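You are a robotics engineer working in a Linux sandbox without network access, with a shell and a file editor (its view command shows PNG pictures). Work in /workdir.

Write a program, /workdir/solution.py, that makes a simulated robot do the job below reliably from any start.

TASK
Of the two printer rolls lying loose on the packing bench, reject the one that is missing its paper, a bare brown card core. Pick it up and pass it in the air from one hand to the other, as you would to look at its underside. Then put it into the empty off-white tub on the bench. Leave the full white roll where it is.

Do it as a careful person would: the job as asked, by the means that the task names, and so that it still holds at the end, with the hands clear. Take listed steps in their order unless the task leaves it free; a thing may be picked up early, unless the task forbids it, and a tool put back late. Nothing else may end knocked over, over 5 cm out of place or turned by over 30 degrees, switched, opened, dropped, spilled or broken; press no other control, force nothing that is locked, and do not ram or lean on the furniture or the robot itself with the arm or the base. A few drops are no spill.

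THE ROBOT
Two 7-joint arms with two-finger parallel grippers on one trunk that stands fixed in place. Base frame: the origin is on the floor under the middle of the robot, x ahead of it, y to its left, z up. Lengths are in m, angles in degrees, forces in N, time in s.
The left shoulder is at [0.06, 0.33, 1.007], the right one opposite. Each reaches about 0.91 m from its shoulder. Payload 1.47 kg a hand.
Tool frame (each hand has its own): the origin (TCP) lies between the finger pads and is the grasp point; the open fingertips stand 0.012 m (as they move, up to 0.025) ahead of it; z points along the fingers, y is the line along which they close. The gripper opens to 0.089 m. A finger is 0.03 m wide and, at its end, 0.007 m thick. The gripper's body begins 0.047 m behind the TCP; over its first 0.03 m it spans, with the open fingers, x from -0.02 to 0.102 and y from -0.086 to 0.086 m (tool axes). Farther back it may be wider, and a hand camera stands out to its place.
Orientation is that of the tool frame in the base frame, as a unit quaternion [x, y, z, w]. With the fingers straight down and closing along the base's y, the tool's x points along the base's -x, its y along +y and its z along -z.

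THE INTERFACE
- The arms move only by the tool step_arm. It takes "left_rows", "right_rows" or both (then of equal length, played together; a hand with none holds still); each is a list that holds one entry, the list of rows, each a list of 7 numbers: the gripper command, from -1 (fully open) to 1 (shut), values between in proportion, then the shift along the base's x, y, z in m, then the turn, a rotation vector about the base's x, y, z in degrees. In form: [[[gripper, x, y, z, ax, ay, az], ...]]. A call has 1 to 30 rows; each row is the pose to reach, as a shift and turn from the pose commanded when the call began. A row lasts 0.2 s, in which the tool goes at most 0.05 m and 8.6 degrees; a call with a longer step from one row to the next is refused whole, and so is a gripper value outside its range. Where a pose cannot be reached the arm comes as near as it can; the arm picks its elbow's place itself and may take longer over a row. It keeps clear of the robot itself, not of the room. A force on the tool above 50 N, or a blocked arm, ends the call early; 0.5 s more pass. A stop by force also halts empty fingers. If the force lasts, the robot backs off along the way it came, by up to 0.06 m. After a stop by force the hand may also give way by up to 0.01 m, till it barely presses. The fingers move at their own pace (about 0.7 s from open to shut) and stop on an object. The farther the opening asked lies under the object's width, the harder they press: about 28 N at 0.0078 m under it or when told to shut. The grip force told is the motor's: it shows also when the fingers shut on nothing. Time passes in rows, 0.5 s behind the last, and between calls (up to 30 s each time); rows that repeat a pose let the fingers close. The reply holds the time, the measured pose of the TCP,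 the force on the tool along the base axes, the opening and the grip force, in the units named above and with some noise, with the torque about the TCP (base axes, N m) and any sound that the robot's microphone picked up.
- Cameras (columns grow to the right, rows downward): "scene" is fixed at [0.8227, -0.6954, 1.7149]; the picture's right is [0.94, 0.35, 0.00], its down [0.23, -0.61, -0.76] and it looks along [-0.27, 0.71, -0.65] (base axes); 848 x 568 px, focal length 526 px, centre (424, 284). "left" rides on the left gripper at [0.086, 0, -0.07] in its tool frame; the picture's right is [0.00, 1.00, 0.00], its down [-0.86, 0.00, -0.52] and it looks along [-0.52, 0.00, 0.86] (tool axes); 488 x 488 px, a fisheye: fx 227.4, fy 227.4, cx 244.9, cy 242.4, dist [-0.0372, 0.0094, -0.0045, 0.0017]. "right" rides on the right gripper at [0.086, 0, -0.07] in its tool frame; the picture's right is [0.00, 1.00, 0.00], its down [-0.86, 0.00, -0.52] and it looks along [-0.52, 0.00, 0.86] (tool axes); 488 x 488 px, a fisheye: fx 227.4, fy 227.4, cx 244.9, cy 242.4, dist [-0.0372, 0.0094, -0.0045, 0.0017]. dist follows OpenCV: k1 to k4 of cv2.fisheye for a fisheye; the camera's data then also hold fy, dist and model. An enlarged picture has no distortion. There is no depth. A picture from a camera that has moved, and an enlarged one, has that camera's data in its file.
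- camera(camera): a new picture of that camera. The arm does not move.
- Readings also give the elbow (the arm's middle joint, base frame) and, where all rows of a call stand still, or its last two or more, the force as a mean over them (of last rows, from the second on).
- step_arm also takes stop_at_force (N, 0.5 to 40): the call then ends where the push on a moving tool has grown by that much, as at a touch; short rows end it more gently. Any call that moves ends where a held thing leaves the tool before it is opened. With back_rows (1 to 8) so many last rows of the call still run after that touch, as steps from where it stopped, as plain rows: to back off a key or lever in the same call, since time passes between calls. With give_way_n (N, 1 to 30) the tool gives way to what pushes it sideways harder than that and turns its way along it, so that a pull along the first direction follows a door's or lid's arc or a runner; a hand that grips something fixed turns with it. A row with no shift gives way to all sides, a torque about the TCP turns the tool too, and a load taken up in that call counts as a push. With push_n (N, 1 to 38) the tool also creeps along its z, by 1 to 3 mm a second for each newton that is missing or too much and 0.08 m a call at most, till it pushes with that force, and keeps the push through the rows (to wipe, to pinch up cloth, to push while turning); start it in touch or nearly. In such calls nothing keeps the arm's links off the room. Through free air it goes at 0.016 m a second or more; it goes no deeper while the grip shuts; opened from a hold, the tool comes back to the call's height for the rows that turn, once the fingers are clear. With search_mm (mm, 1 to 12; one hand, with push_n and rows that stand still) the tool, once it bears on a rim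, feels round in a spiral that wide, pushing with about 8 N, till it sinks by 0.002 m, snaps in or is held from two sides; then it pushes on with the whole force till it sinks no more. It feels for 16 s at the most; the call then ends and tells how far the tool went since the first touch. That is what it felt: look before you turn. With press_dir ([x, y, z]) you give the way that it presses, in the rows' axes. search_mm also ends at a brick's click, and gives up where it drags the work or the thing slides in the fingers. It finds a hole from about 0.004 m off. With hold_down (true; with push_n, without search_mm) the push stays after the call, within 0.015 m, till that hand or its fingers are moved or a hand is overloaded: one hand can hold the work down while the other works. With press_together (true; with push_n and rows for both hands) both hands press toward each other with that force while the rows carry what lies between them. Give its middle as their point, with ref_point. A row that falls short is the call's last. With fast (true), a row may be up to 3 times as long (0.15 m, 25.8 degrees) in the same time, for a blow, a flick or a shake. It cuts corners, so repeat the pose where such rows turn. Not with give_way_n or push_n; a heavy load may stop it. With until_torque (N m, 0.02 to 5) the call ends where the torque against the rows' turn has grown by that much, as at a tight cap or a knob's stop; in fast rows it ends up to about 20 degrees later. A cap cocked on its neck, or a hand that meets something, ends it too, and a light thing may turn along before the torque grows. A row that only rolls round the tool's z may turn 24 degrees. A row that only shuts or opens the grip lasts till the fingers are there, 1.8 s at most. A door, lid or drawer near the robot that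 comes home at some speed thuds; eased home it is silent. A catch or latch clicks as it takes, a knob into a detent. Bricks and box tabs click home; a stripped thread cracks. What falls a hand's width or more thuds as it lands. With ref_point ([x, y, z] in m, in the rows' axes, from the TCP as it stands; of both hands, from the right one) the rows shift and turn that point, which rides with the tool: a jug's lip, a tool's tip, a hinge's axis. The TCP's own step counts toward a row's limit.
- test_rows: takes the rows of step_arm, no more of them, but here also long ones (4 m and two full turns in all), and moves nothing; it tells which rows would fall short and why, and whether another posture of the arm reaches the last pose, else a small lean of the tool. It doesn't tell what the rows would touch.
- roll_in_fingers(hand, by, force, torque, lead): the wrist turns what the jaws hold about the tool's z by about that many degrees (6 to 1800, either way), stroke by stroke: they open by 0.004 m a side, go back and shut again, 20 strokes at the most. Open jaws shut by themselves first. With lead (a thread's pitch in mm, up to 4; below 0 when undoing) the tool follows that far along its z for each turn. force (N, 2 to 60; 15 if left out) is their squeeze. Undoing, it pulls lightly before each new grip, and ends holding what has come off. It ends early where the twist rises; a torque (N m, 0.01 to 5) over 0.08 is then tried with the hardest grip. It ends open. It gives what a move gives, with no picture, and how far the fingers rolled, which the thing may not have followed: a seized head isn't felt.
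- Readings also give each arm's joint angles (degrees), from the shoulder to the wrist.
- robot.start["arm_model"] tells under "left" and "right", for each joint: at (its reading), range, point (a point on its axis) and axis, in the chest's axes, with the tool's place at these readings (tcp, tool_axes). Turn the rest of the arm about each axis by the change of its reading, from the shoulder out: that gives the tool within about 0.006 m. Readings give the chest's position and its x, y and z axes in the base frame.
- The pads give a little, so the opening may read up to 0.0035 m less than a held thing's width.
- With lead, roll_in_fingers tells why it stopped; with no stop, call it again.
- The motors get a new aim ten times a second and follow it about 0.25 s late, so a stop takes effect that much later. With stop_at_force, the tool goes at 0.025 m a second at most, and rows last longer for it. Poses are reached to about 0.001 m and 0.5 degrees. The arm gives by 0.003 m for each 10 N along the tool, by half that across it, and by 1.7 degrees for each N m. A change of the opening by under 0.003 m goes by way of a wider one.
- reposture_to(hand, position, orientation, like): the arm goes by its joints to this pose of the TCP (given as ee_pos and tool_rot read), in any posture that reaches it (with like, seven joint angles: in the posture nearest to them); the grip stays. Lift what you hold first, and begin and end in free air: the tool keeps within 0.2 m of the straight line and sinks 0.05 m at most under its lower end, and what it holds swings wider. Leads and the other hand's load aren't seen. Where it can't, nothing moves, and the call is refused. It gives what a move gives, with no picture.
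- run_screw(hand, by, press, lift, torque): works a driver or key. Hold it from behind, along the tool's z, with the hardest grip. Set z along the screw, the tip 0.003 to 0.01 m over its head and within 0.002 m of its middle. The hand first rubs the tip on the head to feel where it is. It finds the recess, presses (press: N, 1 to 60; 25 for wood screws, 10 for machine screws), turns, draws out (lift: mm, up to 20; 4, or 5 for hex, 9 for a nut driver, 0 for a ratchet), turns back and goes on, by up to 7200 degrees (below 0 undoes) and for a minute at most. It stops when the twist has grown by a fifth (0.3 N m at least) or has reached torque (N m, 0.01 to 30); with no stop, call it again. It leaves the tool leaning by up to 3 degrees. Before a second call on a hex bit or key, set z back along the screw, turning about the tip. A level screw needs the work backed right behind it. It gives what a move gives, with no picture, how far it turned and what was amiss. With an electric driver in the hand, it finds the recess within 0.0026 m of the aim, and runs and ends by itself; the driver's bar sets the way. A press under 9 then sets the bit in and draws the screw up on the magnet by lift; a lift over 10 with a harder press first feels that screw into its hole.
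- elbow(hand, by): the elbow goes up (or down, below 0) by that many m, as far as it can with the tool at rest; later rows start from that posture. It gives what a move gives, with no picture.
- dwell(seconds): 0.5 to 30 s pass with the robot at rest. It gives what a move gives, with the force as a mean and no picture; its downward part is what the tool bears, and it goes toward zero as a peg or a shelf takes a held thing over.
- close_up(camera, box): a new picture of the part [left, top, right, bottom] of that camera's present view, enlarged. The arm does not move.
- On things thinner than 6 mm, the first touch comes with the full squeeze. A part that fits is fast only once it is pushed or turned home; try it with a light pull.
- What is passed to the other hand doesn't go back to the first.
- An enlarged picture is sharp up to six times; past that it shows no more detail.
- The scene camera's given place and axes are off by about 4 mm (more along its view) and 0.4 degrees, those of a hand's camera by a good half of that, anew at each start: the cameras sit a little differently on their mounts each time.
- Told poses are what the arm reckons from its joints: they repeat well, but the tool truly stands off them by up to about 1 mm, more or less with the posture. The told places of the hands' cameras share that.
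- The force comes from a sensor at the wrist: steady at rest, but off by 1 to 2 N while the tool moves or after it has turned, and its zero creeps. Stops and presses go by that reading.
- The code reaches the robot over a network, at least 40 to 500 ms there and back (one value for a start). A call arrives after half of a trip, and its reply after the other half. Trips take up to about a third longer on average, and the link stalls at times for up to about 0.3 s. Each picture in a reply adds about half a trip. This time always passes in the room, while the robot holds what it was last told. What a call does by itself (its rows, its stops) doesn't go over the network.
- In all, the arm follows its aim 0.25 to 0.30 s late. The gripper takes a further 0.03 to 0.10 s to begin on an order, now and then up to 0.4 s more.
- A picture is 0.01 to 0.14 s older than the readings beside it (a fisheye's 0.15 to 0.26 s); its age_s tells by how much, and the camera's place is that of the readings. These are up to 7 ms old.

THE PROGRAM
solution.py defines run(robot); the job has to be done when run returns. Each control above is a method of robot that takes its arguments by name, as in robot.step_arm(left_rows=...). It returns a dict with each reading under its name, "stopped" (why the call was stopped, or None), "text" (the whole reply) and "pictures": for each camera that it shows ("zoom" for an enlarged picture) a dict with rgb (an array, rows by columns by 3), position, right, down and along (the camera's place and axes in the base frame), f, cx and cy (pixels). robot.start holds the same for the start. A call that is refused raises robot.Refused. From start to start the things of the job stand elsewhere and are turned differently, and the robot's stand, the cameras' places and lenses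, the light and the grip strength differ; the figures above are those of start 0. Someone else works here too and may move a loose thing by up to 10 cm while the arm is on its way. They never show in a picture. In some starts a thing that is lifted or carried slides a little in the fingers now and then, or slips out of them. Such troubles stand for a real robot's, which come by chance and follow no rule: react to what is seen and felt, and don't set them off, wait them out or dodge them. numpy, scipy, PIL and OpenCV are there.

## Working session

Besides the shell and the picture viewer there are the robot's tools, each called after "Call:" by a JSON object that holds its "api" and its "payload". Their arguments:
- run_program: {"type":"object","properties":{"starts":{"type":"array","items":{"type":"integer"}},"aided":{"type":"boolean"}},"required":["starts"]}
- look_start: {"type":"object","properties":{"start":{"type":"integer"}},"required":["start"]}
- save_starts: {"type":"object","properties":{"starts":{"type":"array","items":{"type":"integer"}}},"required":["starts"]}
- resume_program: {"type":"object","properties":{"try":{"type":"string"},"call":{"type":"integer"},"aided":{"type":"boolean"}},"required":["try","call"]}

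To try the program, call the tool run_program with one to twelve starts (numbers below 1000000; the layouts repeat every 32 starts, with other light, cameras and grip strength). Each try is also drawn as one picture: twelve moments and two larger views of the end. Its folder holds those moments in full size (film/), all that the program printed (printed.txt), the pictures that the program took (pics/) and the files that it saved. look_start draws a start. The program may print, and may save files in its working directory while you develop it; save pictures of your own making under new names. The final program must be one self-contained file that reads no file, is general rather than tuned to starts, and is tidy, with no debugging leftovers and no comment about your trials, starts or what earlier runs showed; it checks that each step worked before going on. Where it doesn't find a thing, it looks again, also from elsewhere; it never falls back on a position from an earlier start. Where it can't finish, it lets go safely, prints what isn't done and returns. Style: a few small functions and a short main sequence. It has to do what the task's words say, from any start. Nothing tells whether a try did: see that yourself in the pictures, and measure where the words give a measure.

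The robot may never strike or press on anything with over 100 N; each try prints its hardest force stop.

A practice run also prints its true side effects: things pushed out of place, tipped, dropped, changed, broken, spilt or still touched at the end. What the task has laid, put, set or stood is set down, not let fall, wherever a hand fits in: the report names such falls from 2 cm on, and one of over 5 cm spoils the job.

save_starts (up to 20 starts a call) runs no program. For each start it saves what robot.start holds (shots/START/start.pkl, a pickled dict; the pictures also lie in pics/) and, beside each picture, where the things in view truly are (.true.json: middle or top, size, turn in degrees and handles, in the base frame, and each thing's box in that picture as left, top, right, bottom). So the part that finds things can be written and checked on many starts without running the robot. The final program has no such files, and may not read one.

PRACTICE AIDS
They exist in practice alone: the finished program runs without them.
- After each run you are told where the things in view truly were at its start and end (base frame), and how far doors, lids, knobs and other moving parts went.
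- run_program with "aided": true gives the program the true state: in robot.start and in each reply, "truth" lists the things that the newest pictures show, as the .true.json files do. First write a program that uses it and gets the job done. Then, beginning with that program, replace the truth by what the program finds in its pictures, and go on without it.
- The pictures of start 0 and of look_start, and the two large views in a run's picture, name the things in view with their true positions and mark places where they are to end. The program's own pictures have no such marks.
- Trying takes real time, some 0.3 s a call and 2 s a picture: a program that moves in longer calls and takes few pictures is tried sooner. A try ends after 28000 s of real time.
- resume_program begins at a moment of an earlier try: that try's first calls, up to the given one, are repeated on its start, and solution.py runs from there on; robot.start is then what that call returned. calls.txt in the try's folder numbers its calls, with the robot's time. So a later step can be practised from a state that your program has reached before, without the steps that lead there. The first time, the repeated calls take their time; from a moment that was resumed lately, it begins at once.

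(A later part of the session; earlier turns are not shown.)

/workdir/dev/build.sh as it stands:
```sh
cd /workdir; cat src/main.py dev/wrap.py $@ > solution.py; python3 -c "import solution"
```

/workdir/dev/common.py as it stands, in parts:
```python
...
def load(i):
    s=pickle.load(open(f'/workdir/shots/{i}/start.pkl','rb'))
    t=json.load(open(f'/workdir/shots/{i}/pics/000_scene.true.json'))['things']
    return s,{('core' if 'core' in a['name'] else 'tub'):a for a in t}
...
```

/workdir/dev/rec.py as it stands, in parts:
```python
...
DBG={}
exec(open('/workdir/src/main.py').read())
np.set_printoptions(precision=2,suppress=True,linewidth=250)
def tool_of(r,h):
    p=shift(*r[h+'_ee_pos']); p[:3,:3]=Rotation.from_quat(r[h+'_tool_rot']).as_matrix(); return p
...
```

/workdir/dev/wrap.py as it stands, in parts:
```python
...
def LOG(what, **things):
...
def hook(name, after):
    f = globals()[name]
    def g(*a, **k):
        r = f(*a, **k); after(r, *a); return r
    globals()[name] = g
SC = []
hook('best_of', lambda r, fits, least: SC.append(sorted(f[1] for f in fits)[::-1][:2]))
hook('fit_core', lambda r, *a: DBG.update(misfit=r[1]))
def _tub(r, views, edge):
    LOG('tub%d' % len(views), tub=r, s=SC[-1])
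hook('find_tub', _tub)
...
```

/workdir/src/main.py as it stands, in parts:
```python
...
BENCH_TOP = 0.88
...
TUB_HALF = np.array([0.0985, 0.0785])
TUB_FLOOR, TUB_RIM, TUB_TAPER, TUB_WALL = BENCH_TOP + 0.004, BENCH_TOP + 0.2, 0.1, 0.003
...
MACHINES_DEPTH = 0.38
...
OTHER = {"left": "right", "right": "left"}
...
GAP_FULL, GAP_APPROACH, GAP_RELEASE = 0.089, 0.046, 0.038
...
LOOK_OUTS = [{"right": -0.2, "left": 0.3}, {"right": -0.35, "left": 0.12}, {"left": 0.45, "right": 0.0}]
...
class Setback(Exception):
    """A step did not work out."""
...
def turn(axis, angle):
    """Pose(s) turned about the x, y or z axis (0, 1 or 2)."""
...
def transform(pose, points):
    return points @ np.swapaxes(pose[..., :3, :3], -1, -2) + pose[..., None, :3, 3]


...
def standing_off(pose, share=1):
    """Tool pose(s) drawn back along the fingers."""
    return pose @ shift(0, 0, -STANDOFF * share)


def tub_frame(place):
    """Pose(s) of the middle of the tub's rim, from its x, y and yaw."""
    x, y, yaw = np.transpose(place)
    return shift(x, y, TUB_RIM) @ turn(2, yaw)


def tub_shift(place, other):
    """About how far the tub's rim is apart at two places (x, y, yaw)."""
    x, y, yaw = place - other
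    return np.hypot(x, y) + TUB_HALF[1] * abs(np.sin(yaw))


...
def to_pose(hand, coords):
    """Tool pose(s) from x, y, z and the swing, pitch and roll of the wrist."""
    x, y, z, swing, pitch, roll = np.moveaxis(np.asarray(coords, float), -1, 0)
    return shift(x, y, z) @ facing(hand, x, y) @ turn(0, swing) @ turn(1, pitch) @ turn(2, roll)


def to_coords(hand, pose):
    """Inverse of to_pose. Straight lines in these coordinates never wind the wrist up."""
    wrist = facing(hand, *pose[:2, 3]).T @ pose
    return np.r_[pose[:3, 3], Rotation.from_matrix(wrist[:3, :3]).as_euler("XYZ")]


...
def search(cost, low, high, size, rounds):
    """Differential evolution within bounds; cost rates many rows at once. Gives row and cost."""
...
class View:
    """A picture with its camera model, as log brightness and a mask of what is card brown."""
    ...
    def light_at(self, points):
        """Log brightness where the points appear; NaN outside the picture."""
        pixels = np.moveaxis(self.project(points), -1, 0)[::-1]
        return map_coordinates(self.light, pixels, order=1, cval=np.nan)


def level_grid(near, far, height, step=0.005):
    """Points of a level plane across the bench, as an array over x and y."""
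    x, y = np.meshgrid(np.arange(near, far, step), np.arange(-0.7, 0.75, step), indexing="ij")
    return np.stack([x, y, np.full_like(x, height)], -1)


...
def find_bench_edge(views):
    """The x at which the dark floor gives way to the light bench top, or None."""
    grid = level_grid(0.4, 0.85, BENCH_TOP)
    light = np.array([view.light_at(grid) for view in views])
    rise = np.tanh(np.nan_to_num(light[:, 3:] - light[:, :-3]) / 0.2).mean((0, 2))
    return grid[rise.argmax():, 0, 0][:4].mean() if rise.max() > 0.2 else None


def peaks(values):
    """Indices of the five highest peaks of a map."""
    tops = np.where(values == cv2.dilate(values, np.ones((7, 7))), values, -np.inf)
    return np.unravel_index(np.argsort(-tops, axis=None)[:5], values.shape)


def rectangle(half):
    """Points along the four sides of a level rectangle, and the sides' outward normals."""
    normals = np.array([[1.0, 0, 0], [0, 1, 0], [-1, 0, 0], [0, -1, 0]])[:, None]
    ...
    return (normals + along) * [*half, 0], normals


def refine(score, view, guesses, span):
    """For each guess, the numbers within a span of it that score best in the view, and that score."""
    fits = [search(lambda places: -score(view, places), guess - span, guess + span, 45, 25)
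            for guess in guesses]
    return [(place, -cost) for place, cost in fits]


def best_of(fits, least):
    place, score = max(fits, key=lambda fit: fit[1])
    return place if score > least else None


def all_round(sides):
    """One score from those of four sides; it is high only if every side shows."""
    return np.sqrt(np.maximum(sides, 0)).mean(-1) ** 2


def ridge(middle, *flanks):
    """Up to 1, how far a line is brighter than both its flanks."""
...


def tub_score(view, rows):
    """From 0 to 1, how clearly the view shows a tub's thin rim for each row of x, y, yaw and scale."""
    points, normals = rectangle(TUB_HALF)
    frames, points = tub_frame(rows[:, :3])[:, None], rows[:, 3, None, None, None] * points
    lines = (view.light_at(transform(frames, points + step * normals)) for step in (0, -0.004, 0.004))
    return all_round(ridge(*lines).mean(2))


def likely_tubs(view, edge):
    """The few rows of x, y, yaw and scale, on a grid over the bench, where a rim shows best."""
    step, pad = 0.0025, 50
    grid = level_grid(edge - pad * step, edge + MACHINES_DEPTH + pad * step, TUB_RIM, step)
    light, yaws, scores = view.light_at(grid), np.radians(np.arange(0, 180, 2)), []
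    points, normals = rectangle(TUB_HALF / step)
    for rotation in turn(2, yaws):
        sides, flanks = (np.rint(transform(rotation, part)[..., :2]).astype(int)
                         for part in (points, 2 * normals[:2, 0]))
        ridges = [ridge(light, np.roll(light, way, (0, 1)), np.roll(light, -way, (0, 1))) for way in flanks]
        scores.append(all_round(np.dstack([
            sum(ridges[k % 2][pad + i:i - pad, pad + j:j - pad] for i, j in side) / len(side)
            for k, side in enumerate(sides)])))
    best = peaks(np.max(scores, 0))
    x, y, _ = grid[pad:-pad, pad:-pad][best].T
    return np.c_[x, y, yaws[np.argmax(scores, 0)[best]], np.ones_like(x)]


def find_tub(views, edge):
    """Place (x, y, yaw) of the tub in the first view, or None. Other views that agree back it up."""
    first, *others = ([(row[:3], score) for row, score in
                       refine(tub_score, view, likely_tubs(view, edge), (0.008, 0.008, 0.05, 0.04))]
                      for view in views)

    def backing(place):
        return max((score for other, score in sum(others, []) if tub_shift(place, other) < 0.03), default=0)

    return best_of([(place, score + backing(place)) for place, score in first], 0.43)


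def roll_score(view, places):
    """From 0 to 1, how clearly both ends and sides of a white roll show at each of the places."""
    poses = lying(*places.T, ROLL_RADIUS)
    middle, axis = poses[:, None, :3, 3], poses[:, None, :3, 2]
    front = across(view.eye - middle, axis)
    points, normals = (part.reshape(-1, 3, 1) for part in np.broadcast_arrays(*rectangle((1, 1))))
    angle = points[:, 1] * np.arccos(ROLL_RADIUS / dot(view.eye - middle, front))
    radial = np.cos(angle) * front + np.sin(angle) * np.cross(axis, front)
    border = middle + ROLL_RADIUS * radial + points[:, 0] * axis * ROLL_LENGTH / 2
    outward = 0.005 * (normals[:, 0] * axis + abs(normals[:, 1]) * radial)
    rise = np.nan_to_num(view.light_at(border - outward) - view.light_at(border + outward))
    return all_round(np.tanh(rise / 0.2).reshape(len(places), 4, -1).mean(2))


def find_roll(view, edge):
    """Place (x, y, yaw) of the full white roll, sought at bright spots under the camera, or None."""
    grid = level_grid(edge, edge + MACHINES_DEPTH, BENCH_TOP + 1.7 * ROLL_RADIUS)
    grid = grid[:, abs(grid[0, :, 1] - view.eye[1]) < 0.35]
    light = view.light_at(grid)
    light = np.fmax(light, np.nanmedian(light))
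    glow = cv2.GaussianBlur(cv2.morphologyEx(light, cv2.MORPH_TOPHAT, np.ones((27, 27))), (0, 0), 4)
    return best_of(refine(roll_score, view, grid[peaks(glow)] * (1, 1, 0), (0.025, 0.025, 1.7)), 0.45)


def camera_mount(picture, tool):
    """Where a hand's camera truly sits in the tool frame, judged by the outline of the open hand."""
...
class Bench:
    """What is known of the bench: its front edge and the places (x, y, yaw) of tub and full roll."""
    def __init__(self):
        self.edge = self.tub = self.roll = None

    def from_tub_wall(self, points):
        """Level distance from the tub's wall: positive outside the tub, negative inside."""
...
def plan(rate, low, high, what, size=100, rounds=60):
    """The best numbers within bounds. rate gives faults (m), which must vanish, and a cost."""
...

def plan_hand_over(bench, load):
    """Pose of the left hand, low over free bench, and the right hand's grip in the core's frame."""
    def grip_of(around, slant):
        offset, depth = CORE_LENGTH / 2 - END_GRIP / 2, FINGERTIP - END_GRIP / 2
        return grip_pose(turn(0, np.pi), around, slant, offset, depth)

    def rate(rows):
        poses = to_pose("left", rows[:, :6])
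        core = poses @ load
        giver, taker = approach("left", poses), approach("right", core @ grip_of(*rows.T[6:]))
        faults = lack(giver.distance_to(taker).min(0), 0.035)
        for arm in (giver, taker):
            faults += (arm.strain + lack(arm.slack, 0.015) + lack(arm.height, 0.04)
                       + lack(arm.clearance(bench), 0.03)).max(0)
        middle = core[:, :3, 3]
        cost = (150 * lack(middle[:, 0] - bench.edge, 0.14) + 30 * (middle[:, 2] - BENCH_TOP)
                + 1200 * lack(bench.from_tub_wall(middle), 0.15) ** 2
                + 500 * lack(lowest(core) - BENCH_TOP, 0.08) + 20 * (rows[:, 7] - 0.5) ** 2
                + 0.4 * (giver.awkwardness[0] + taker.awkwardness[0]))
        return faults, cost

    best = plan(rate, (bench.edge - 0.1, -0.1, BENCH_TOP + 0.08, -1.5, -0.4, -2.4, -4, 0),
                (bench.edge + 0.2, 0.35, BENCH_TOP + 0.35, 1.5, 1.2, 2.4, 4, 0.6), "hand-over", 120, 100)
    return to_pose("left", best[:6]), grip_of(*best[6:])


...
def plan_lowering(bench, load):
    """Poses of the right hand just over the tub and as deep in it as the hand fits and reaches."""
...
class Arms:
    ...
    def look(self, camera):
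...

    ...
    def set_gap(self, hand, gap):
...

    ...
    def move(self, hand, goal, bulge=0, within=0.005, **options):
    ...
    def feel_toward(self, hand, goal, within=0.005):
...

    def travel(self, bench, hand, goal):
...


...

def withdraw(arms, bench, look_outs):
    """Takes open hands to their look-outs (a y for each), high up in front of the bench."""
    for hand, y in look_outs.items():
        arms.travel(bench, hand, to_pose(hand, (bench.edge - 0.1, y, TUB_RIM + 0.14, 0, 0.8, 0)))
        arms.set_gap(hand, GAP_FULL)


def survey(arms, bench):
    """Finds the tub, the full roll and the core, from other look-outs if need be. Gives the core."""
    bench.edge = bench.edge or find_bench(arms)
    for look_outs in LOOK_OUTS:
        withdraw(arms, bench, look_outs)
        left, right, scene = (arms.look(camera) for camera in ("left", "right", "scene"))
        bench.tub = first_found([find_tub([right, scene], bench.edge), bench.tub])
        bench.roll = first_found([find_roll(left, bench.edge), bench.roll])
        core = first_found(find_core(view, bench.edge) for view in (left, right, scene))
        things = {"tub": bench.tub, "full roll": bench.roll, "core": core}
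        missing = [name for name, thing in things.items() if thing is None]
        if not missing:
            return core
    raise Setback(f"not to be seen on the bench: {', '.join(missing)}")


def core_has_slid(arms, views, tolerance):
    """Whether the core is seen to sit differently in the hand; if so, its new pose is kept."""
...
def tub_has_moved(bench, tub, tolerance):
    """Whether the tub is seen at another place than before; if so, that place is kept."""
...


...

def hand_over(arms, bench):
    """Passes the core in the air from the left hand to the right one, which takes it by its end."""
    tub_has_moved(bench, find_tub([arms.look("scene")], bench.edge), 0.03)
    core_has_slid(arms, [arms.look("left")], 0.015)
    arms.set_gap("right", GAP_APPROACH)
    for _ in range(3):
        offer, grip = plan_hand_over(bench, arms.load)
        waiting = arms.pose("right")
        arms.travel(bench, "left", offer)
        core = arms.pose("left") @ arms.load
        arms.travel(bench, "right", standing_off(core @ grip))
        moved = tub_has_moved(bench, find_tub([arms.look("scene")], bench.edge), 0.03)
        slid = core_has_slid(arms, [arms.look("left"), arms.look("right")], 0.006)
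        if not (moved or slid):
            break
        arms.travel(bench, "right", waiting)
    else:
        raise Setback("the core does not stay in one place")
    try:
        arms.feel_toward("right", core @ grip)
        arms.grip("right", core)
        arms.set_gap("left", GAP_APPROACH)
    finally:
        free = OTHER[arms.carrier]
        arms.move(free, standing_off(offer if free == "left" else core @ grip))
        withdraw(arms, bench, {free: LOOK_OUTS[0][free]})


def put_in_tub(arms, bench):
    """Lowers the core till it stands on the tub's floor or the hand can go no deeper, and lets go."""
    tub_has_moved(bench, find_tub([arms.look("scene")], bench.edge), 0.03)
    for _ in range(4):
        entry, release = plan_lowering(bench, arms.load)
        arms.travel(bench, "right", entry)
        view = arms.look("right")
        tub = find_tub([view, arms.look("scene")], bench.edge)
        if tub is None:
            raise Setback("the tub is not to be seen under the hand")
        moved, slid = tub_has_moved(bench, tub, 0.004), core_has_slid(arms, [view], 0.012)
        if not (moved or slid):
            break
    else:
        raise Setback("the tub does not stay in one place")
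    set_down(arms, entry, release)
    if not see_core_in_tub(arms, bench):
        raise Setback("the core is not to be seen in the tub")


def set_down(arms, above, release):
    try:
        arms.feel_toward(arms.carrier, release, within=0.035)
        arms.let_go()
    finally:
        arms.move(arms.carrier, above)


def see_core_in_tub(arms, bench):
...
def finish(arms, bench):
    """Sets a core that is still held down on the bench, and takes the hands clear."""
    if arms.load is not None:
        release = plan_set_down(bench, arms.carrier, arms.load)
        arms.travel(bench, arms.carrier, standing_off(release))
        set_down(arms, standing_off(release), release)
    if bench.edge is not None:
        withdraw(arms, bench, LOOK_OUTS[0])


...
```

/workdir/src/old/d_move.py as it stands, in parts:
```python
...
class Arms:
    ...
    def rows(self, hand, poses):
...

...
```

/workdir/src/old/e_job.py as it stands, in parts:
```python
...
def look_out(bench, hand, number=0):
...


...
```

View /tmp/a.png

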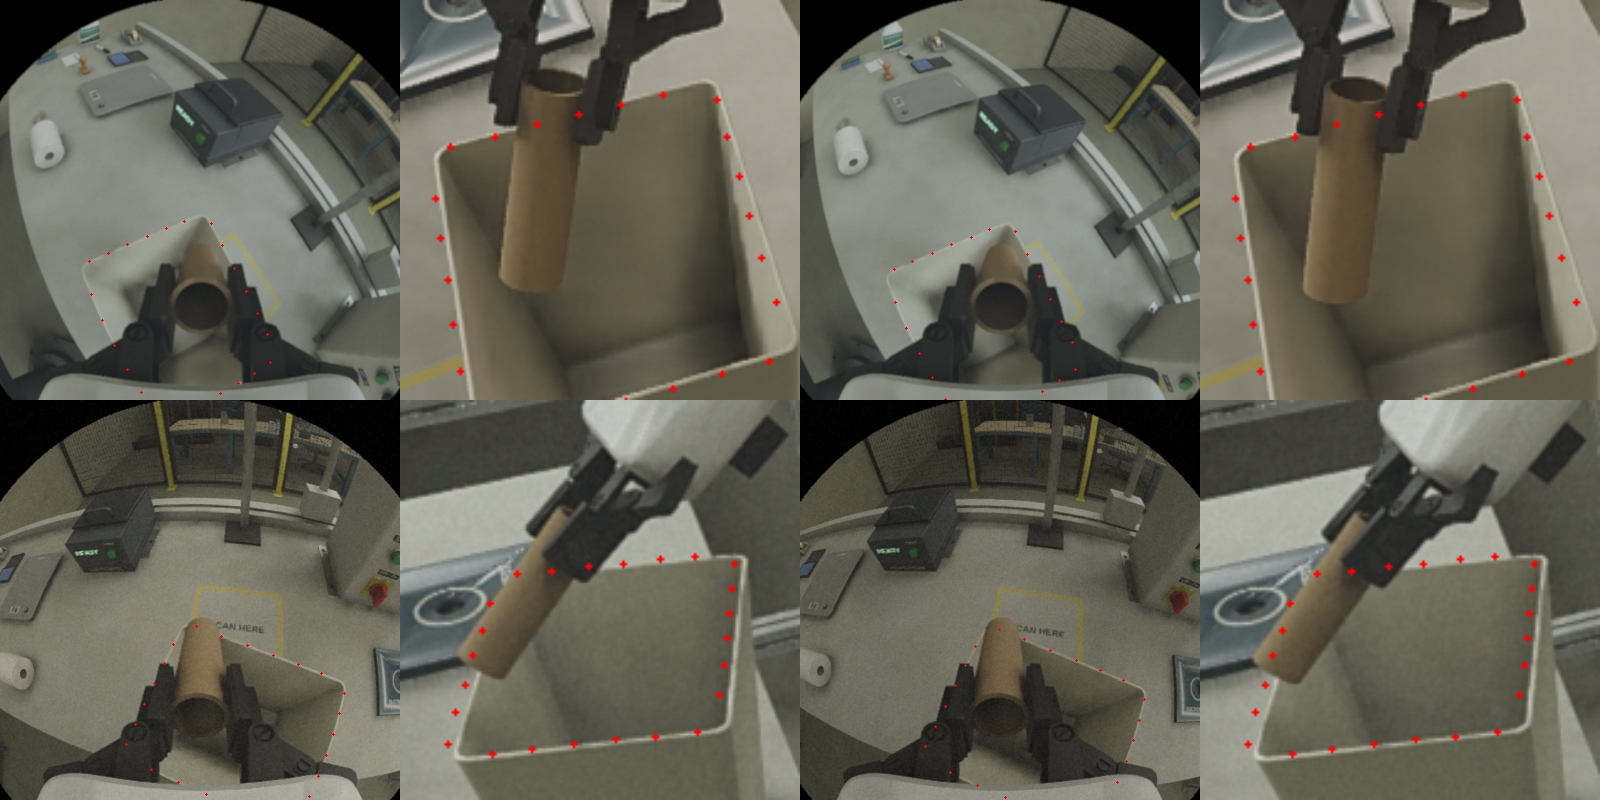

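```bash
cd /workdir && cat > dev/t28.py <<'E'
exec(open('/workdir/dev/rec.py').read())
import json
def pic(f):
    p=json.load(open(f[:-4]+'.json')); p['rgb']=cv2.imread(f)[...,::-1].copy(); return p
LAY={24:(0.775,0.011,45),25:(0.812,-0.308,-99),26:(0.745,0.026,-97),27:(0.681,-0.41,-57),28:(0.696,-0.226,-131),29:(0.808,-0.058,75),30:(0.73,-0.147,131),31:(0.717,-0.012,-15)}
M=[]
for d in sorted(glob.glob('runs/01[0-35-7]_*')):
    s=pickle.load(open(d+'/rec.pkl','rb'))['start']; p=s['pictures']['right']; c=np.eye(4); c[:3]=np.c_[p['right'],p['down'],p['along'],p['position']]
    M.append(np.linalg.inv(c)@tool_of(s,'right'))
    for t in s.get('truth') or []:
        if t['name']=='white tub': LAY[int(d.split('start')[1])%32]=(*t['centre'][:2],t['yaw'])
print(len(LAY),np.std(M,0).max()); M=np.mean(M,0)
MOVED={'014_start50':(0.831,-0.179,148),'018_start24':(0.724,0.069,45),'019_start5003':(0.725,-0.007,99),'020_start70008':(0.815,-0.064,45),'017_start12':(0.761,-0.157,79)}
def tool(p):
    c=np.eye(4); c[:3]=np.c_[p['right'],p['down'],p['along'],p['position']]; return c@M
S=[]
for d in sorted(glob.glob('runs/01[46789]_*')+glob.glob('runs/020_*')):
    n=int(d.split('start')[1]); F=sorted(glob.glob(d+'/pics/*.png')); edge=find_bench_edge([View(pic(f)) for f in F[:3]])
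    p0=pic(F[1]); mount=camera_mount(p0,tool(p0)); K=[]
    for k,f in enumerate(F):
        if k>2 and 'right' in f and k+1<len(F) and 'scene' in F[k+1] and int(F[k+1].split('/')[-1][:3])==int(f.split('/')[-1][:3])+1: K.append(k)
    for k in K:
        kind='survey' if 'left' in F[k-1] else 'peek' if k==K[-1] else 'entry'
        t=LAY[n%32] if kind=='survey' else MOVED.get(d[5:],LAY[n%32])
        S.append(dict(kind=kind,f=F[k],g=F[k+1],tool=tool(pic(F[k])),mount=mount,edge=edge,t=np.r_[t[:2],np.radians(t[2])]))
pickle.dump(S,open('dev/tubs.pkl','wb')); print(len(S))
E
OMP_NUM_THREADS=1 python3 dev/t28.py
cat > dev/t29.py <<'E'
exec(open('/workdir/dev/rec.py').read())
import json
from multiprocessing import Pool
def pic(f):
    p=json.load(open(f[:-4]+'.json')); p['rgb']=cv2.imread(f)[...,::-1].copy(); return p
S=pickle.load(open('dev/tubs.pkl','rb'))
VAR=[(0,0,.008),(1,0,.008),(1,0,.012),(1,2,.012),(1,5,.012)]
def job(s):
    a,b=View(pic(s['f']),s['tool'],s['mount']),View(pic(s['g'])); la,lb=likely_tubs(a,s['edge']),likely_tubs(b,s['edge']); out=[]
    for seed,pen,sp in VAR:
        sc=lambda v,rows: tub_score(v,rows)*(1-pen*abs(rows[:,3]-1)); span=np.array((sp,sp,.05,.04))
        fb=refine(sc,b,lb,span); g=np.r_[la,[np.r_[max(fb,key=lambda f:f[1])[0][:3],1]]] if seed else la
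        fa=refine(sc,a,g,span)
        r=max(((p[:3],x+max((y for q,y in fb if tub_shift(p[:3],q[:3])<.03),default=0),x) for p,x in fa),key=lambda f:f[1])
        sb=max(fb,key=lambda f:f[1])
        out.append((1000*tub_shift(r[0],s['t']),r[1],r[2],1000*tub_shift(sb[0][:3],s['t']),sb[1]))
    return out
with Pool(2) as p: A=np.array(p.map(job,S))
np.save('dev/t29.npy',A)
for j,v in enumerate(VAR):
    print(v)
    for kind in ('survey','entry','peek'):
        B=A[[s['kind']==kind for s in S],j]
        print('  ',kind,len(B),'err',np.percentile(B[:,0],[50,90,97,100]).round(1),'score',np.sort(B[:,1])[:3],'own',np.sort(B[:,2])[:3],'scene err',np.percentile(B[:,3],[50,90,100]).round(1),np.sort(B[:,4])[:3])
E
time OMP_NUM_THREADS=1 timeout 570 python3 dev/t29.py
```

```text
32 0.0011746379996811906
245
Still running in the background as job /tmp/bash_jobs.1000/6f0cee427c0d (pid 5962).
```

```bash
cd /workdir && sed -i 's/^VAR=.*/VAR=[(0,0,.008),(1,0,.01),(1,3,.01)]/' dev/t29.py && time OMP_NUM_THREADS=1 python3 dev/t29.py > /tmp/t29.out 2>&1; cat /tmp/t29.out
```

```text
(0, 0, 0.008)
   survey 68 err [2.5 3.7 4.5 4.9] score [0.49 0.97 0.99] own [0.33 0.34 0.35] scene err [ 6.9 12.2 29.8] [0.5  0.51 0.53]
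   entry 111 err [  2.4   4.4 243.5 328.3] score [0.23 0.23 0.23] own [0.23 0.23 0.23] scene err [ 7.1 12.7 30.2] [0.42 0.42 0.44]
   peek 66 err [1.6 2.7 3.1 3.6] score [1.01 1.08 1.1 ] own [0.48 0.49 0.5 ] scene err [ 7.1 12.4 29.9] [0.38 0.45 0.5 ]
(1, 0, 0.01)
   survey 68 err [ 2.5  3.7  4.8 16.9] score [0.93 0.97 0.99] own [0.21 0.33 0.34] scene err [ 6.9 12.2 29.8] [0.5  0.51 0.53]
   entry 111 err [ 2.4  3.9  6.6 27.8] score [0.74 0.74 0.74] own [0.18 0.18 0.18] scene err [ 7.1 12.6 30.2] [0.42 0.42 0.44]
   peek 66 err [1.6 2.7 3.1 3.7] score [1.01 1.08 1.1 ] own [0.48 0.49 0.5 ] scene err [ 7.1 12.4 29.9] [0.38 0.45 0.5 ]
(1, 3, 0.01)
   survey 68 err [ 2.5  3.7  4.4 18.2] score [0.88 0.94 0.98] own [0.2  0.33 0.34] scene err [ 7.  12.3 29.8] [0.48 0.49 0.51]
   entry 111 err [ 2.3  3.3  4.2 27.8] score [0.73 0.73 0.73] own [0.17 0.18 0.18] scene err [ 7.2 12.7 30.2] [0.4  0.42 0.42]
   peek 66 err [1.6 2.7 3.  3.7] score [0.98 1.04 1.08] own [0.46 0.49 0.49] scene err [ 7.2 12.3 29.8] [0.37 0.44 0.49]
real	8m5.908s
user	15m29.164s
sys	0m11.276s
```

```bash
cd /workdir && python3 - <<'E'
import numpy as np,pickle
np.set_printoptions(precision=2,suppress=True,linewidth=200)
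A=np.load('dev/t29.npy'); S=pickle.load(open('dev/tubs.pkl','rb'))
for s,a in zip(S,A):
    if a[:,0].max()>5 or a[0,3]>16: print(s['kind'],s['f'][5:],a[:,:3].round(2).tolist(),a[0,3:])
E
```

```text
survey 014_start55/pics/008_right.png [[0.91, 1.25, 0.57], [0.9, 1.25, 0.57], [0.99, 1.23, 0.56]] [17.26  0.69]
entry 014_start55/pics/040_right.png [[1.15, 1.23, 0.56], [1.11, 1.23, 0.56], [1.12, 1.22, 0.56]] [17.29  0.66]
peek 014_start55/pics/049_right.png [[1.04, 1.31, 0.67], [1.0, 1.31, 0.67], [0.9, 1.28, 0.64]] [17.39  0.65]
entry 017_start14/pics/044_right.png [[2.49, 1.04, 0.52], [2.48, 1.04, 0.52], [2.47, 1.02, 0.52]] [16.12  0.52]
entry 018_start29/pics/040_right.png [[4.81, 0.81, 0.26], [5.05, 0.81, 0.26], [2.1, 0.79, 0.25]] [5.25 0.55]
entry 019_start5002/pics/038_right.png [[5.04, 1.02, 0.44], [4.97, 1.02, 0.44], [4.82, 0.99, 0.42]] [4.79 0.58]
entry 019_start5011/pics/040_right.png [[3.51, 1.06, 0.43], [3.42, 1.06, 0.43], [3.56, 1.01, 0.41]] [17.36  0.63]
entry 019_start5011/pics/044_right.png [[1.68, 1.1, 0.49], [1.73, 1.1, 0.49], [1.63, 1.06, 0.48]] [17.21  0.61]
peek 019_start5011/pics/053_right.png [[2.33, 1.12, 0.54], [2.27, 1.12, 0.54], [2.28, 1.08, 0.52]] [16.98  0.58]
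entry 020_start70010/pics/039_right.png [[225.35, 0.24, 0.24], [3.42, 0.78, 0.18], [0.91, 0.77, 0.18]] [5.49 0.6 ]
entry 020_start70010/pics/043_right.png [[245.17, 0.23, 0.23], [2.59, 0.74, 0.18], [2.41, 0.74, 0.18]] [5.56 0.56]
entry 020_start70010/pics/046_right.png [[242.37, 0.23, 0.23], [6.2, 0.74, 0.18], [2.25, 0.73, 0.18]] [5.75 0.56]
entry 020_start70010/pics/049_right.png [[243.64, 0.23, 0.23], [6.83, 0.74, 0.18], [2.32, 0.73, 0.17]] [5.61 0.56]
entry 020_start70010/pics/052_right.png [[243.09, 0.23, 0.23], [2.21, 0.74, 0.18], [2.35, 0.74, 0.18]] [5.62 0.56]
entry 020_start70010/pics/055_right.png [[241.86, 0.23, 0.23], [7.52, 0.74, 0.18], [2.36, 0.73, 0.18]] [5.6  0.56]
entry 020_start70013/pics/058_right.png [[307.01, 0.26, 0.26], [1.17, 0.82, 0.26], [1.28, 0.81, 0.26]] [5.19 0.55]
entry 020_start70013/pics/061_right.png [[328.26, 0.28, 0.28], [5.33, 0.82, 0.27], [2.26, 0.81, 0.26]] [4.94 0.55]
survey 020_start70014/pics/008_right.png [[2.54, 0.49, 0.49], [16.92, 0.93, 0.21], [18.22, 0.88, 0.2]] [29.8   0.72]
entry 020_start70014/pics/038_right.png [[2.25, 1.25, 0.59], [2.35, 1.25, 0.59], [2.28, 1.18, 0.57]] [30.01  0.66]
entry 020_start70014/pics/041_right.png [[2.07, 0.45, 0.45], [22.35, 0.81, 0.26], [2.05, 0.96, 0.44]] [30.25  0.56]
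entry 020_start70014/pics/045_right.png [[2.72, 0.59, 0.59], [27.78, 0.95, 0.26], [27.82, 0.9, 0.26]] [29.74  0.69]
entry 020_start70014/pics/049_right.png [[2.4, 1.01, 0.44], [2.37, 1.01, 0.44], [2.49, 0.97, 0.44]] [30.13  0.57]
peek 020_start70014/pics/058_right.png [[0.45, 1.41, 0.68], [0.48, 1.41, 0.68], [0.48, 1.35, 0.67]] [29.9   0.73]
```

```bash
cd /workdir && cp src/main.py dev/main_36ok.py && python3 - <<'E'
s=open('src/main.py').read()
def rep(a,b):
    global s
    assert s.count(a)==1,(s.count(a),a)
    s=s.replace(a,b)
def between(a,b,new):
    global s
    i=s.index(a); j=s.index(b,i); s=s[:i]+new+s[j:]

between('def refine(','def all_round(','''def refine(score, view, guesses, span):
    """The numbers within a span of any of the guesses that score best in the view, and that score."""
    fits = [search(lambda rows: -score(view, rows), guess - span, guess + span, 45, 25)
            for guess in guesses]
    best, cost = min(fits, key=lambda fit: fit[1])
    return best, -cost


''')
between('def tub_score(','def roll_score(','''def tub_score(view, rows):
    """From 0 to 1, how clearly the view shows a tub's thin rim for each row of x, y, yaw and scale."""
    points, normals = rectangle(TUB_HALF)
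    frames, points = tub_frame(rows[:, :3])[:, None], rows[:, 3, None, None, None] * points
    lines = (view.light_at(transform(frames, points + step * normals)) for step in (0, -0.004, 0.004))
    return all_round(ridge(*lines).mean(2)) * (1 - 2 * abs(rows[:, 3] - 1))


def likely_tubs(view, edge, backing):
    """The few rows of x, y, yaw and scale, on a grid over the bench, where a rim shows best."""
    step, pad = 0.0025, 50
    grid = level_grid(edge - pad * step, edge + MACHINES_DEPTH + pad * step, TUB_RIM, step)
    x, y, _ = np.moveaxis(grid[pad:-pad, pad:-pad], -1, 0)
    light, yaws, scores = view.light_at(grid), np.radians(np.arange(0, 180, 2)), []
    points, normals = rectangle(TUB_HALF / step)
    for yaw in yaws:
        sides, flanks = (np.rint(transform(turn(2, yaw), part)[..., :2]).astype(int)
                         for part in (points, 2 * normals[:2, 0]))
        ridges = [ridge(light, np.roll(light, way, (0, 1)), np.roll(light, -way, (0, 1))) for way in flanks]
        scores.append(backing(x, y, yaw) + all_round(np.dstack([
            sum(ridges[k % 2][pad + i:i - pad, pad + j:j - pad] for i, j in side) / len(side)
            for k, side in enumerate(sides)])))
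    best = peaks(np.max(scores, 0))
    return np.c_[x[best], y[best], yaws[np.argmax(scores, 0)[best]], np.ones_like(x[best])]


def fit_tub(view, edge, hint=(0, 0, 0), trust=0):
    """The tub's likeliest place (x, y, yaw) and its score, which is raised by `trust` near the hint."""
    def backing(x, y, yaw):
        return trust * (np.hypot(x - hint[0], y - hint[1]) < 0.045) * (abs(np.sin(yaw - hint[2])) < 0.09)

    row, score = refine(lambda view, rows: tub_score(view, rows) + backing(*rows.T[:3]),
                        view, likely_tubs(view, edge, backing), (0.008, 0.008, 0.05, 0.04))
    return row[:3], score


def find_tub(bench, scene, near=None):
    """The tub's place, or None. A near view is more exact, and tells how far the scene camera is off."""
    rough, score = fit_tub(scene, bench.edge)
    place = rough + bench.scene_offset
    if near is not None:
        place, score = fit_tub(near, bench.edge, place, trust=max(score - 0.25, 0))
        if score > 0.6 and tub_shift(place, rough) < 0.045:
            bench.scene_offset = place - rough
    return place if score > 0.43 else None


''')
rep('''    return best_of(refine(roll_score, view, grid[peaks(glow)] * (1, 1, 0), (0.025, 0.025, 1.7)), 0.45)
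''','''    place, score = refine(roll_score, view, grid[peaks(glow)] * (1, 1, 0), (0.025, 0.025, 1.7))
    return place if score > 0.45 else None
''')
rep('''        self.edge = self.tub = self.roll = None
''','''        self.edge = self.tub = self.roll = None
        self.scene_offset = np.zeros(3)
''')
rep('''def plan_hand_over(bench, load):
    """Pose of the left hand, low over free bench, and the right hand's grip in the core's frame."""
''','''def plan_hand_over(bench, load, like=None):
    """Pose of the left hand, low over free bench, and the right hand's grip in the core's frame.

    With `like`, the left hand stays close to that pose.
    """
''')
rep('''    best = plan(rate, (bench.edge - 0.1, -0.1, BENCH_TOP + 0.08, -1.5, -0.4, -2.4, -4, 0),
                (bench.edge + 0.2, 0.35, BENCH_TOP + 0.35, 1.5, 1.2, 2.4, 4, 0.6), "hand-over", 120, 100)
''','''    low = bench.edge - 0.1, -0.1, BENCH_TOP + 0.08, -1.5, -0.4, -2.4
    high = bench.edge + 0.2, 0.35, BENCH_TOP + 0.35, 1.5, 1.2, 2.4
    if like is not None:
        low, high = to_coords("left", like) + np.outer((-1, 1), (0.01, 0.01, 0.01, 0.12, 0.12, 0.12))
    best = plan(rate, (*low, -4, 0), (*high, 4, 0.6), "hand-over", 120, 100)
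''')
between('def withdraw(','def survey(','''def look_out(bench, hand, y):
    """A pose high up in front of the bench, with the hand's camera turned to it."""
    return to_pose(hand, (bench.edge - 0.1, y, TUB_RIM + 0.14, 0, 0.8, 0))


def withdraw(arms, bench, hands=("right", "left"), look_outs=LOOK_OUTS[0]):
    """Takes empty hands to their look-outs (a y for each, in the order of moving) and opens them."""
    for hand in (hand for hand in look_outs if hand in hands):
        arms.travel(bench, hand, look_out(bench, hand, look_outs[hand]))
        arms.set_gap(hand, GAP_FULL)


''')
rep("withdraw(arms, bench, look_outs)\n","withdraw(arms, bench, look_outs=look_outs)\n")
rep("find_tub([right, scene], bench.edge)","find_tub(bench, scene, right)")
between('def hand_over(','def set_down(','''def line_up(arms, bench):
    """Holds the core out and brings the right hand before its free end. Gives the core and that grip."""
    offer = None
    for _ in range(4):
        offer, grip = plan_hand_over(bench, arms.load, like=offer)
        arms.travel(bench, "left", offer)
        core = arms.pose("left") @ arms.load
        arms.travel(bench, "right", standing_off(core @ grip))
        moved = tub_has_moved(bench, find_tub(bench, arms.look("scene")), 0.015)
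        if not core_has_slid(arms, [arms.look("left"), arms.look("right")], 0.006) and not moved:
            return core, core @ grip
    raise Setback("the core does not stay in one place")


def hand_over(arms, bench):
    """Passes the core in the air from the left hand to the right one, which takes it by its end."""
    withdraw(arms, bench, ["right"])
    tub_has_moved(bench, find_tub(bench, arms.look("scene")), 0.015)
    core_has_slid(arms, [arms.look("left")], 0.015)
    arms.set_gap("right", GAP_APPROACH)
    core, grip = line_up(arms, bench)
    retreats = {"left": standing_off(arms.pose("left")), "right": standing_off(grip)}
    try:
        arms.feel_toward("right", grip)
        arms.grip("right", core)
        arms.set_gap("left", GAP_APPROACH)
    finally:
        free = OTHER[arms.carrier]
        arms.move(free, retreats[free])
        withdraw(arms, bench, [free])


def look_for_tub(arms, bench):
    """The tub's place, seen from where the right hand is or else from one of its look-outs."""
    for pose in [arms.pose("right")] + [look_out(bench, "right", ys["right"]) for ys in LOOK_OUTS]:
        arms.travel(bench, "right", pose)
        tub = find_tub(bench, arms.look("scene"), arms.look("right"))
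        if tub is not None:
            return tub
    raise Setback("the tub is not to be seen")


def put_in_tub(arms, bench):
    """Lowers the core till it stands on the tub's floor or the hand can go no deeper, and lets go."""
    tub_has_moved(bench, find_tub(bench, arms.look("scene")), 0.015)
    for _ in range(4):
        entry, release = plan_lowering(bench, arms.load)
        arms.travel(bench, "right", entry)
        moved = tub_has_moved(bench, look_for_tub(arms, bench), 0.004)
        if not core_has_slid(arms, [arms.look("right")], 0.012) and not moved:
            break
    else:
        raise Setback("the tub or the core does not stay in one place")
    set_down(arms, bench, entry, release)
    if not see_core_in_tub(arms, bench):
        raise Setback("the core is not to be seen in the tub")


''')
rep('''def set_down(arms, above, release):
    try:''','''def set_down(arms, bench, above, release):
    """Goes down from above till the release pose or a touch just before it, lets go and comes back."""
    arms.travel(bench, arms.carrier, above)
    try:''')
rep('''        tub = find_tub([view, arms.look("scene")], bench.edge)
        bench.tub''','''        tub = find_tub(bench, arms.look("scene"), view)
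        bench.tub''')
rep('''        arms.travel(bench, arms.carrier, standing_off(release))
        set_down(arms, standing_off(release), release)
''','''        set_down(arms, bench, standing_off(release), release)
''')
rep("withdraw(arms, bench, LOOK_OUTS[0])","withdraw(arms, bench)")
open('src/main.py','w').write(s)

w=open('dev/wrap.py').read()
w=w.replace("hook('best_of', lambda r, fits, least: SC.append(sorted(f[1] for f in fits)[::-1][:2]))","hook('refine', lambda r, *a: SC.append(r[1]))")
w=w.replace("def _tub(r, views, edge):\n    LOG('tub%d' % len(views), tub=r, s=SC[-1])","def _tub(r, bench, *views):\n    LOG('tub%d' % len(views), tub=r, s=SC[-len(views):])")
open('dev/wrap.py','w').write(w)
E
grep -n "best_of\|find_tub(\[" src/main.py
cat > dev/t30.py <<'E'
exec(open('/workdir/dev/rec.py').read())
import json,itertools
from multiprocessing import Pool
def pic(f):
    p=json.load(open(f[:-4]+'.json')); p['rgb']=cv2.imread(f)[...,::-1].copy(); return p
S=pickle.load(open('dev/tubs.pkl','rb')); SC=[]; _r=refine
def refine(*a):
    r=_r(*a); SC.append(r); return r
def job(G):
    b=Bench(); b.edge=G[0]['edge']; out=[]
    for s in G:
        off=b.scene_offset
        t=find_tub(b,View(pic(s['g'])),View(pic(s['f']),s['tool'],s['mount']))
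        out.append((1000*tub_shift(SC[-1][0][:3],s['t']),SC[-1][1],1000*tub_shift(SC[-2][0][:3]+off,s['t']),SC[-2][1]))
    return out
with Pool(2) as p: A=np.array(sum(p.map(job,[list(g) for k,g in itertools.groupby(S,key=lambda s:s['f'].split('/')[1])]),[]))
for kind in ('survey','entry','peek'):
    B=A[[s['kind']==kind for s in S]]
    print('  ',kind,len(B),'err',np.percentile(B[:,0],[50,90,97,100]).round(1),'score',np.sort(B[:,1])[:8],'scene err',np.percentile(B[:,2],[50,90,100]).round(1),np.sort(B[:,3])[:3])
for s,a in zip(S,A):
    if a[0]>5 or a[1]<0.46: print(s['kind'],s['f'],a)
E
time OMP_NUM_THREADS=1 python3 dev/t30.py
```

```text
558:    best_slant, best_offset = (1.5, 0.022) if hand == "left" else (0.5, 0.032)
571:                + 4 * (slant - best_slant) ** 2 + 10000 * (offset - best_offset) ** 2
   survey 68 err [2.5 3.7 4.3 4.7] score [0.7  0.74 0.75 0.75 0.75 0.76 0.79 0.79] scene err [ 6.8 12.3 29.8] [0.49 0.5  0.52]
   entry 111 err [2.3 3.4 3.9 4.8] score [0.48 0.48 0.48 0.49 0.49 0.53 0.54 0.55] scene err [ 2.5  4.5 17.1] [0.41 0.42 0.42]
   peek 66 err [1.6 2.7 3.  3.6] score [0.74 0.81 0.84 0.84 0.85 0.85 0.86 0.87] scene err [2.3 3.5 4.5] [0.37 0.44 0.49]
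real	6m9.581s
user	11m6.879s
sys	0m33.799s
```

```bash
cd /workdir && python3 - <<'E'
s=open('src/main.py').read()
def rep(a,b):
    global s
    assert s.count(a)==1,(s.count(a),a)
    s=s.replace(a,b)
def between(a,b,new):
    global s
    i=s.index(a); j=s.index(b,i); s=s[:i]+new+s[j:]
between('def look_out(','def survey(','''def look_out(bench, hand, look_outs):
    """The hand's pose at its y of the look-outs: high up before the bench, the camera turned to it."""
    return to_pose(hand, (bench.edge - 0.1, look_outs[hand], TUB_RIM + 0.14, 0, 0.8, 0))


def withdraw(arms, bench, hand, look_outs=LOOK_OUTS[0]):
    """Takes an empty hand to its look-out and opens it."""
    arms.travel(bench, hand, look_out(bench, hand, look_outs))
    arms.set_gap(hand, GAP_FULL)


''')
rep("        withdraw(arms, bench, look_outs=look_outs)\n","        for hand in look_outs:\n            withdraw(arms, bench, hand, look_outs)\n")
rep('withdraw(arms, bench, ["right"])','withdraw(arms, bench, "right")')
rep('withdraw(arms, bench, [free])','withdraw(arms, bench, free)')
rep('[look_out(bench, "right", ys["right"]) for ys in LOOK_OUTS]','[look_out(bench, "right", look_outs) for look_outs in LOOK_OUTS]')
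rep("        withdraw(arms, bench)\n","        for hand in LOOK_OUTS[0]:\n            withdraw(arms, bench, hand)\n")
open('src/main.py','w').write(s)
E
bash dev/build.sh
```

```text
(no output)
```

Call:
{"api": "run_program", "payload": {"starts": [3011,70013,5001,24,5003,70008,70010,70014], "aided": true}}

```text
start 3011: the program ran to its end; ended at 109 s after 41 calls; force stops 0; side effects: none; picture: runs/021_start3011/film.png
truly, at the start (base frame, m): spent card core middle [0.579, 0.195, 0.895], turned -56.0 degrees; white tub middle [0.582, -0.175, 0.98], turned 78.0 degrees
truly, at the end (base frame, m): spent card core middle [0.586, -0.15, 0.936], turned -169.0 degrees; white tub middle [0.582, -0.175, 0.98], turned 78.0 degrees; paper roll middle [0.654, 0.35, 0.92], turned -90.0 degrees
truly, parts that move: print button slides from 0 (shut) to 5 (open) mm: -0 at the start, -0 to -0 on the way, -0 at the end; kitchen scale tare button slides from 0 (shut) to 2 (open) mm: -0 at the start, -0 to -0 on the way, -0 at the end; printer lid turns from 0 (shut) to 100 (open) degrees: -0 at the start, -0 to -0 on the way, -0 at the end; main switch turns from 0 (shut) to 90 (open) degrees: 90 at the start, 90 to 90 on the way, 90 at the end
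Done: the core was passed from hand to hand and is in the tub.
t 109 cpu 25

start 70013: the program ran to its end; ended at 113 s after 40 calls; force stops 0; side effects: none; picture: runs/021_start70013/film.png
truly, at the start (base frame, m): spent card core middle [0.777, 0.28, 0.895], turned 13.0 degrees; white tub middle [0.808, -0.058, 0.98], turned 75.0 degrees
truly, at the end (base frame, m): spent card core middle [0.789, -0.05, 0.936], turned -33.0 degrees; white tub middle [0.808, -0.058, 0.98], turned 75.0 degrees; paper roll middle [0.82, 0.483, 0.92], turned -90.0 degrees
truly, parts that move: print button slides from 0 (shut) to 5 (open) mm: -0 at the start, -0 to -0 on the way, -0 at the end; start button slides from 0 (shut) to 5 (open) mm: -0 at the start, -0 to -0 on the way, -0 at the end
Done: the core was passed from hand to hand and is in the tub.
t 113 cpu 22

start 5001: the program ran to its end; ended at 127 s after 41 calls; force stops 0; side effects: none; picture: runs/021_start5001/film.png
truly, at the start (base frame, m): spent card core middle [0.665, 0.16, 0.895], turned 138.0 degrees; white tub middle [0.79, -0.217, 0.98], turned -102.0 degrees
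truly, at the end (base frame, m): spent card core middle [0.8, -0.206, 0.936], turned -72.0 degrees; white tub middle [0.79, -0.217, 0.98], turned -102.0 degrees; paper roll middle [0.773, 0.3, 0.92], turned -90.0 degrees
truly, parts that move: print button slides from 0 (shut) to 5 (open) mm: -0 at the start, -0 to -0 on the way, -0 at the end; kitchen scale tare button slides from 0 (shut) to 2 (open) mm: -0 at the start, -0 to -0 on the way, -0 at the end; printer lid turns from 0 (shut) to 100 (open) degrees: -0 at the start, -0 to -0 on the way, -0 at the end; start button slides from 0 (shut) to 5 (open) mm: -0 at the start, -0 to -0 on the way, -0 at the end; stop button slides from 0 (shut) to 5 (open) mm: -0 at the start, -0 to -0 on the way, -0 at the end; main switch turns from 0 (shut) to 90 (open) degrees: 90 at the start, 90 to 90 on the way, 90 at the end
Done: the core was passed from hand to hand and is in the tub.
t 126 cpu 20

start 24: the program ran to its end; ended at 103 s after 40 calls; force stops 0; side effects: none; picture: runs/021_start24/film.png
truly, at the start (base frame, m): spent card core middle [0.724, 0.214, 0.895], turned -90.0 degrees; white tub middle [0.775, 0.011, 0.98], turned 45.0 degrees
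truly, at the end (base frame, m): spent card core middle [0.8, 0.036, 0.936], turned -118.0 degrees; white tub middle [0.775, 0.011, 0.98], turned 45.0 degrees; paper roll middle [0.72, 0.414, 0.92], turned -90.0 degrees
truly, parts that move: print button slides from 0 (shut) to 5 (open) mm: -0 at the start, -0 to -0 on the way, -0 at the end; printer lid turns from 0 (shut) to 100 (open) degrees: -0 at the start, -0 to -0 on the way, -0 at the end
Done: the core was passed from hand to hand and is in the tub.
t 103 cpu 26

start 5003: the program ran to its end; ended at 123 s after 44 calls; force stops 0; side effects: none; picture: runs/021_start5003/film.png
truly, at the start (base frame, m): spent card core middle [0.609, 0.32, 0.895], turned 104.0 degrees; white tub middle [0.685, 0.028, 0.98], turned 99.0 degrees
truly, at the end (base frame, m): spent card core middle [0.7, 0.057, 0.936], turned 130.0 degrees; white tub middle [0.685, 0.028, 0.98], turned 99.0 degrees; paper roll middle [0.729, 0.45, 0.92], turned -90.0 degrees
truly, parts that move: print button slides from 0 (shut) to 5 (open) mm: -0 at the start, -0 to -0 on the way, -0 at the end; kitchen scale tare button slides from 0 (shut) to 2 (open) mm: -0 at the start, -0 to -0 on the way, -0 at the end; printer lid turns from 0 (shut) to 100 (open) degrees: -0 at the start, -0 to -0 on the way, -0 at the end; start button slides from 0 (shut) to 5 (open) mm: -0 at the start, -0 to -0 on the way, -0 at the end
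Done: the core was passed from hand to hand and is in the tub.
t 122 cpu 27

start 70008: the program ran to its end; ended at 131 s after 48 calls; force stops 0; side effects: none; picture: runs/021_start70008/film.png
truly, at the start (base frame, m): spent card core middle [0.725, 0.214, 0.895], turned -90.0 degrees; white tub middle [0.775, 0.011, 0.98], turned 45.0 degrees
truly, at the end (base frame, m): spent card core middle [0.809, 0.034, 0.936], turned 152.0 degrees; white tub middle [0.775, 0.011, 0.98], turned 45.0 degrees; paper roll middle [0.72, 0.414, 0.92], turned -90.0 degrees
truly, parts that move: print button slides from 0 (shut) to 5 (open) mm: -0 at the start, -0 to -0 on the way, -0 at the end; printer lid turns from 0 (shut) to 100 (open) degrees: -0 at the start, -0 to -0 on the way, -0 at the end
Done: the core was passed from hand to hand and is in the tub.
t 131 cpu 31

start 70010: the program ran to its end; ended at 115 s after 44 calls; force stops 0; side effects: none; picture: runs/021_start70010/film.png
truly, at the start (base frame, m): spent card core middle [0.662, 0.273, 0.895], turned -175.0 degrees; white tub middle [0.745, 0.026, 0.98], turned -97.0 degrees
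truly, at the end (base frame, m): spent card core middle [0.775, 0.025, 0.936], turned -94.0 degrees; white tub middle [0.745, 0.026, 0.98], turned -97.0 degrees; paper roll middle [0.67, 0.523, 0.92], turned -90.0 degrees
truly, parts that move: print button slides from 0 (shut) to 5 (open) mm: -0 at the start, -0 to -0 on the way, -0 at the end; printer lid turns from 0 (shut) to 100 (open) degrees: -0 at the start, -0 to -0 on the way, -0 at the end; start button slides from 0 (shut) to 5 (open) mm: -0 at the start, -0 to -0 on the way, -0 at the end; main switch turns from 0 (shut) to 90 (open) degrees: 90 at the start, 90 to 90 on the way, 90 at the end
Done: the core was passed from hand to hand and is in the tub.
t 115 cpu 29

start 70014: the program ran to its end; ended at 111 s after 45 calls; force stops 0; side effects: none; picture: runs/021_start70014/film.png
truly, at the start (base frame, m): spent card core middle [0.611, 0.245, 0.895], turned -27.0 degrees; white tub middle [0.73, -0.147, 0.98], turned 131.0 degrees
truly, at the end (base frame, m): spent card core middle [0.75, -0.157, 0.936], turned -3.0 degrees; white tub middle [0.73, -0.147, 0.98], turned 131.0 degrees; paper roll middle [0.67, 0.477, 0.92], turned -90.0 degrees
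truly, parts that move: print button slides from 0 (shut) to 5 (open) mm: -0 at the start, -0 to -0 on the way, -0 at the end; printer lid turns from 0 (shut) to 100 (open) degrees: -0 at the start, -0 to -0 on the way, -0 at the end; start button slides from 0 (shut) to 5 (open) mm: -0 at the start, -0 to -0 on the way, -0 at the end; stop button slides from 0 (shut) to 5 (open) mm: -0 at the start, -0 to -0 on the way, -0 at the end; main switch turns from 0 (shut) to 90 (open) degrees: 90 at the start, 90 to 90 on the way, 90 at the end; reset button slides from 0 (shut) to 5 (open) mm: -0 at the start, -0 to -0 on the way, -0 at the end; emergency stop button slides from 0 (shut) to 13 (open) mm: 0 at the start, 0 to 0 on the way, 0 at the end
Done: the core was passed from hand to hand and is in the tub.
t 110 cpu 27
```

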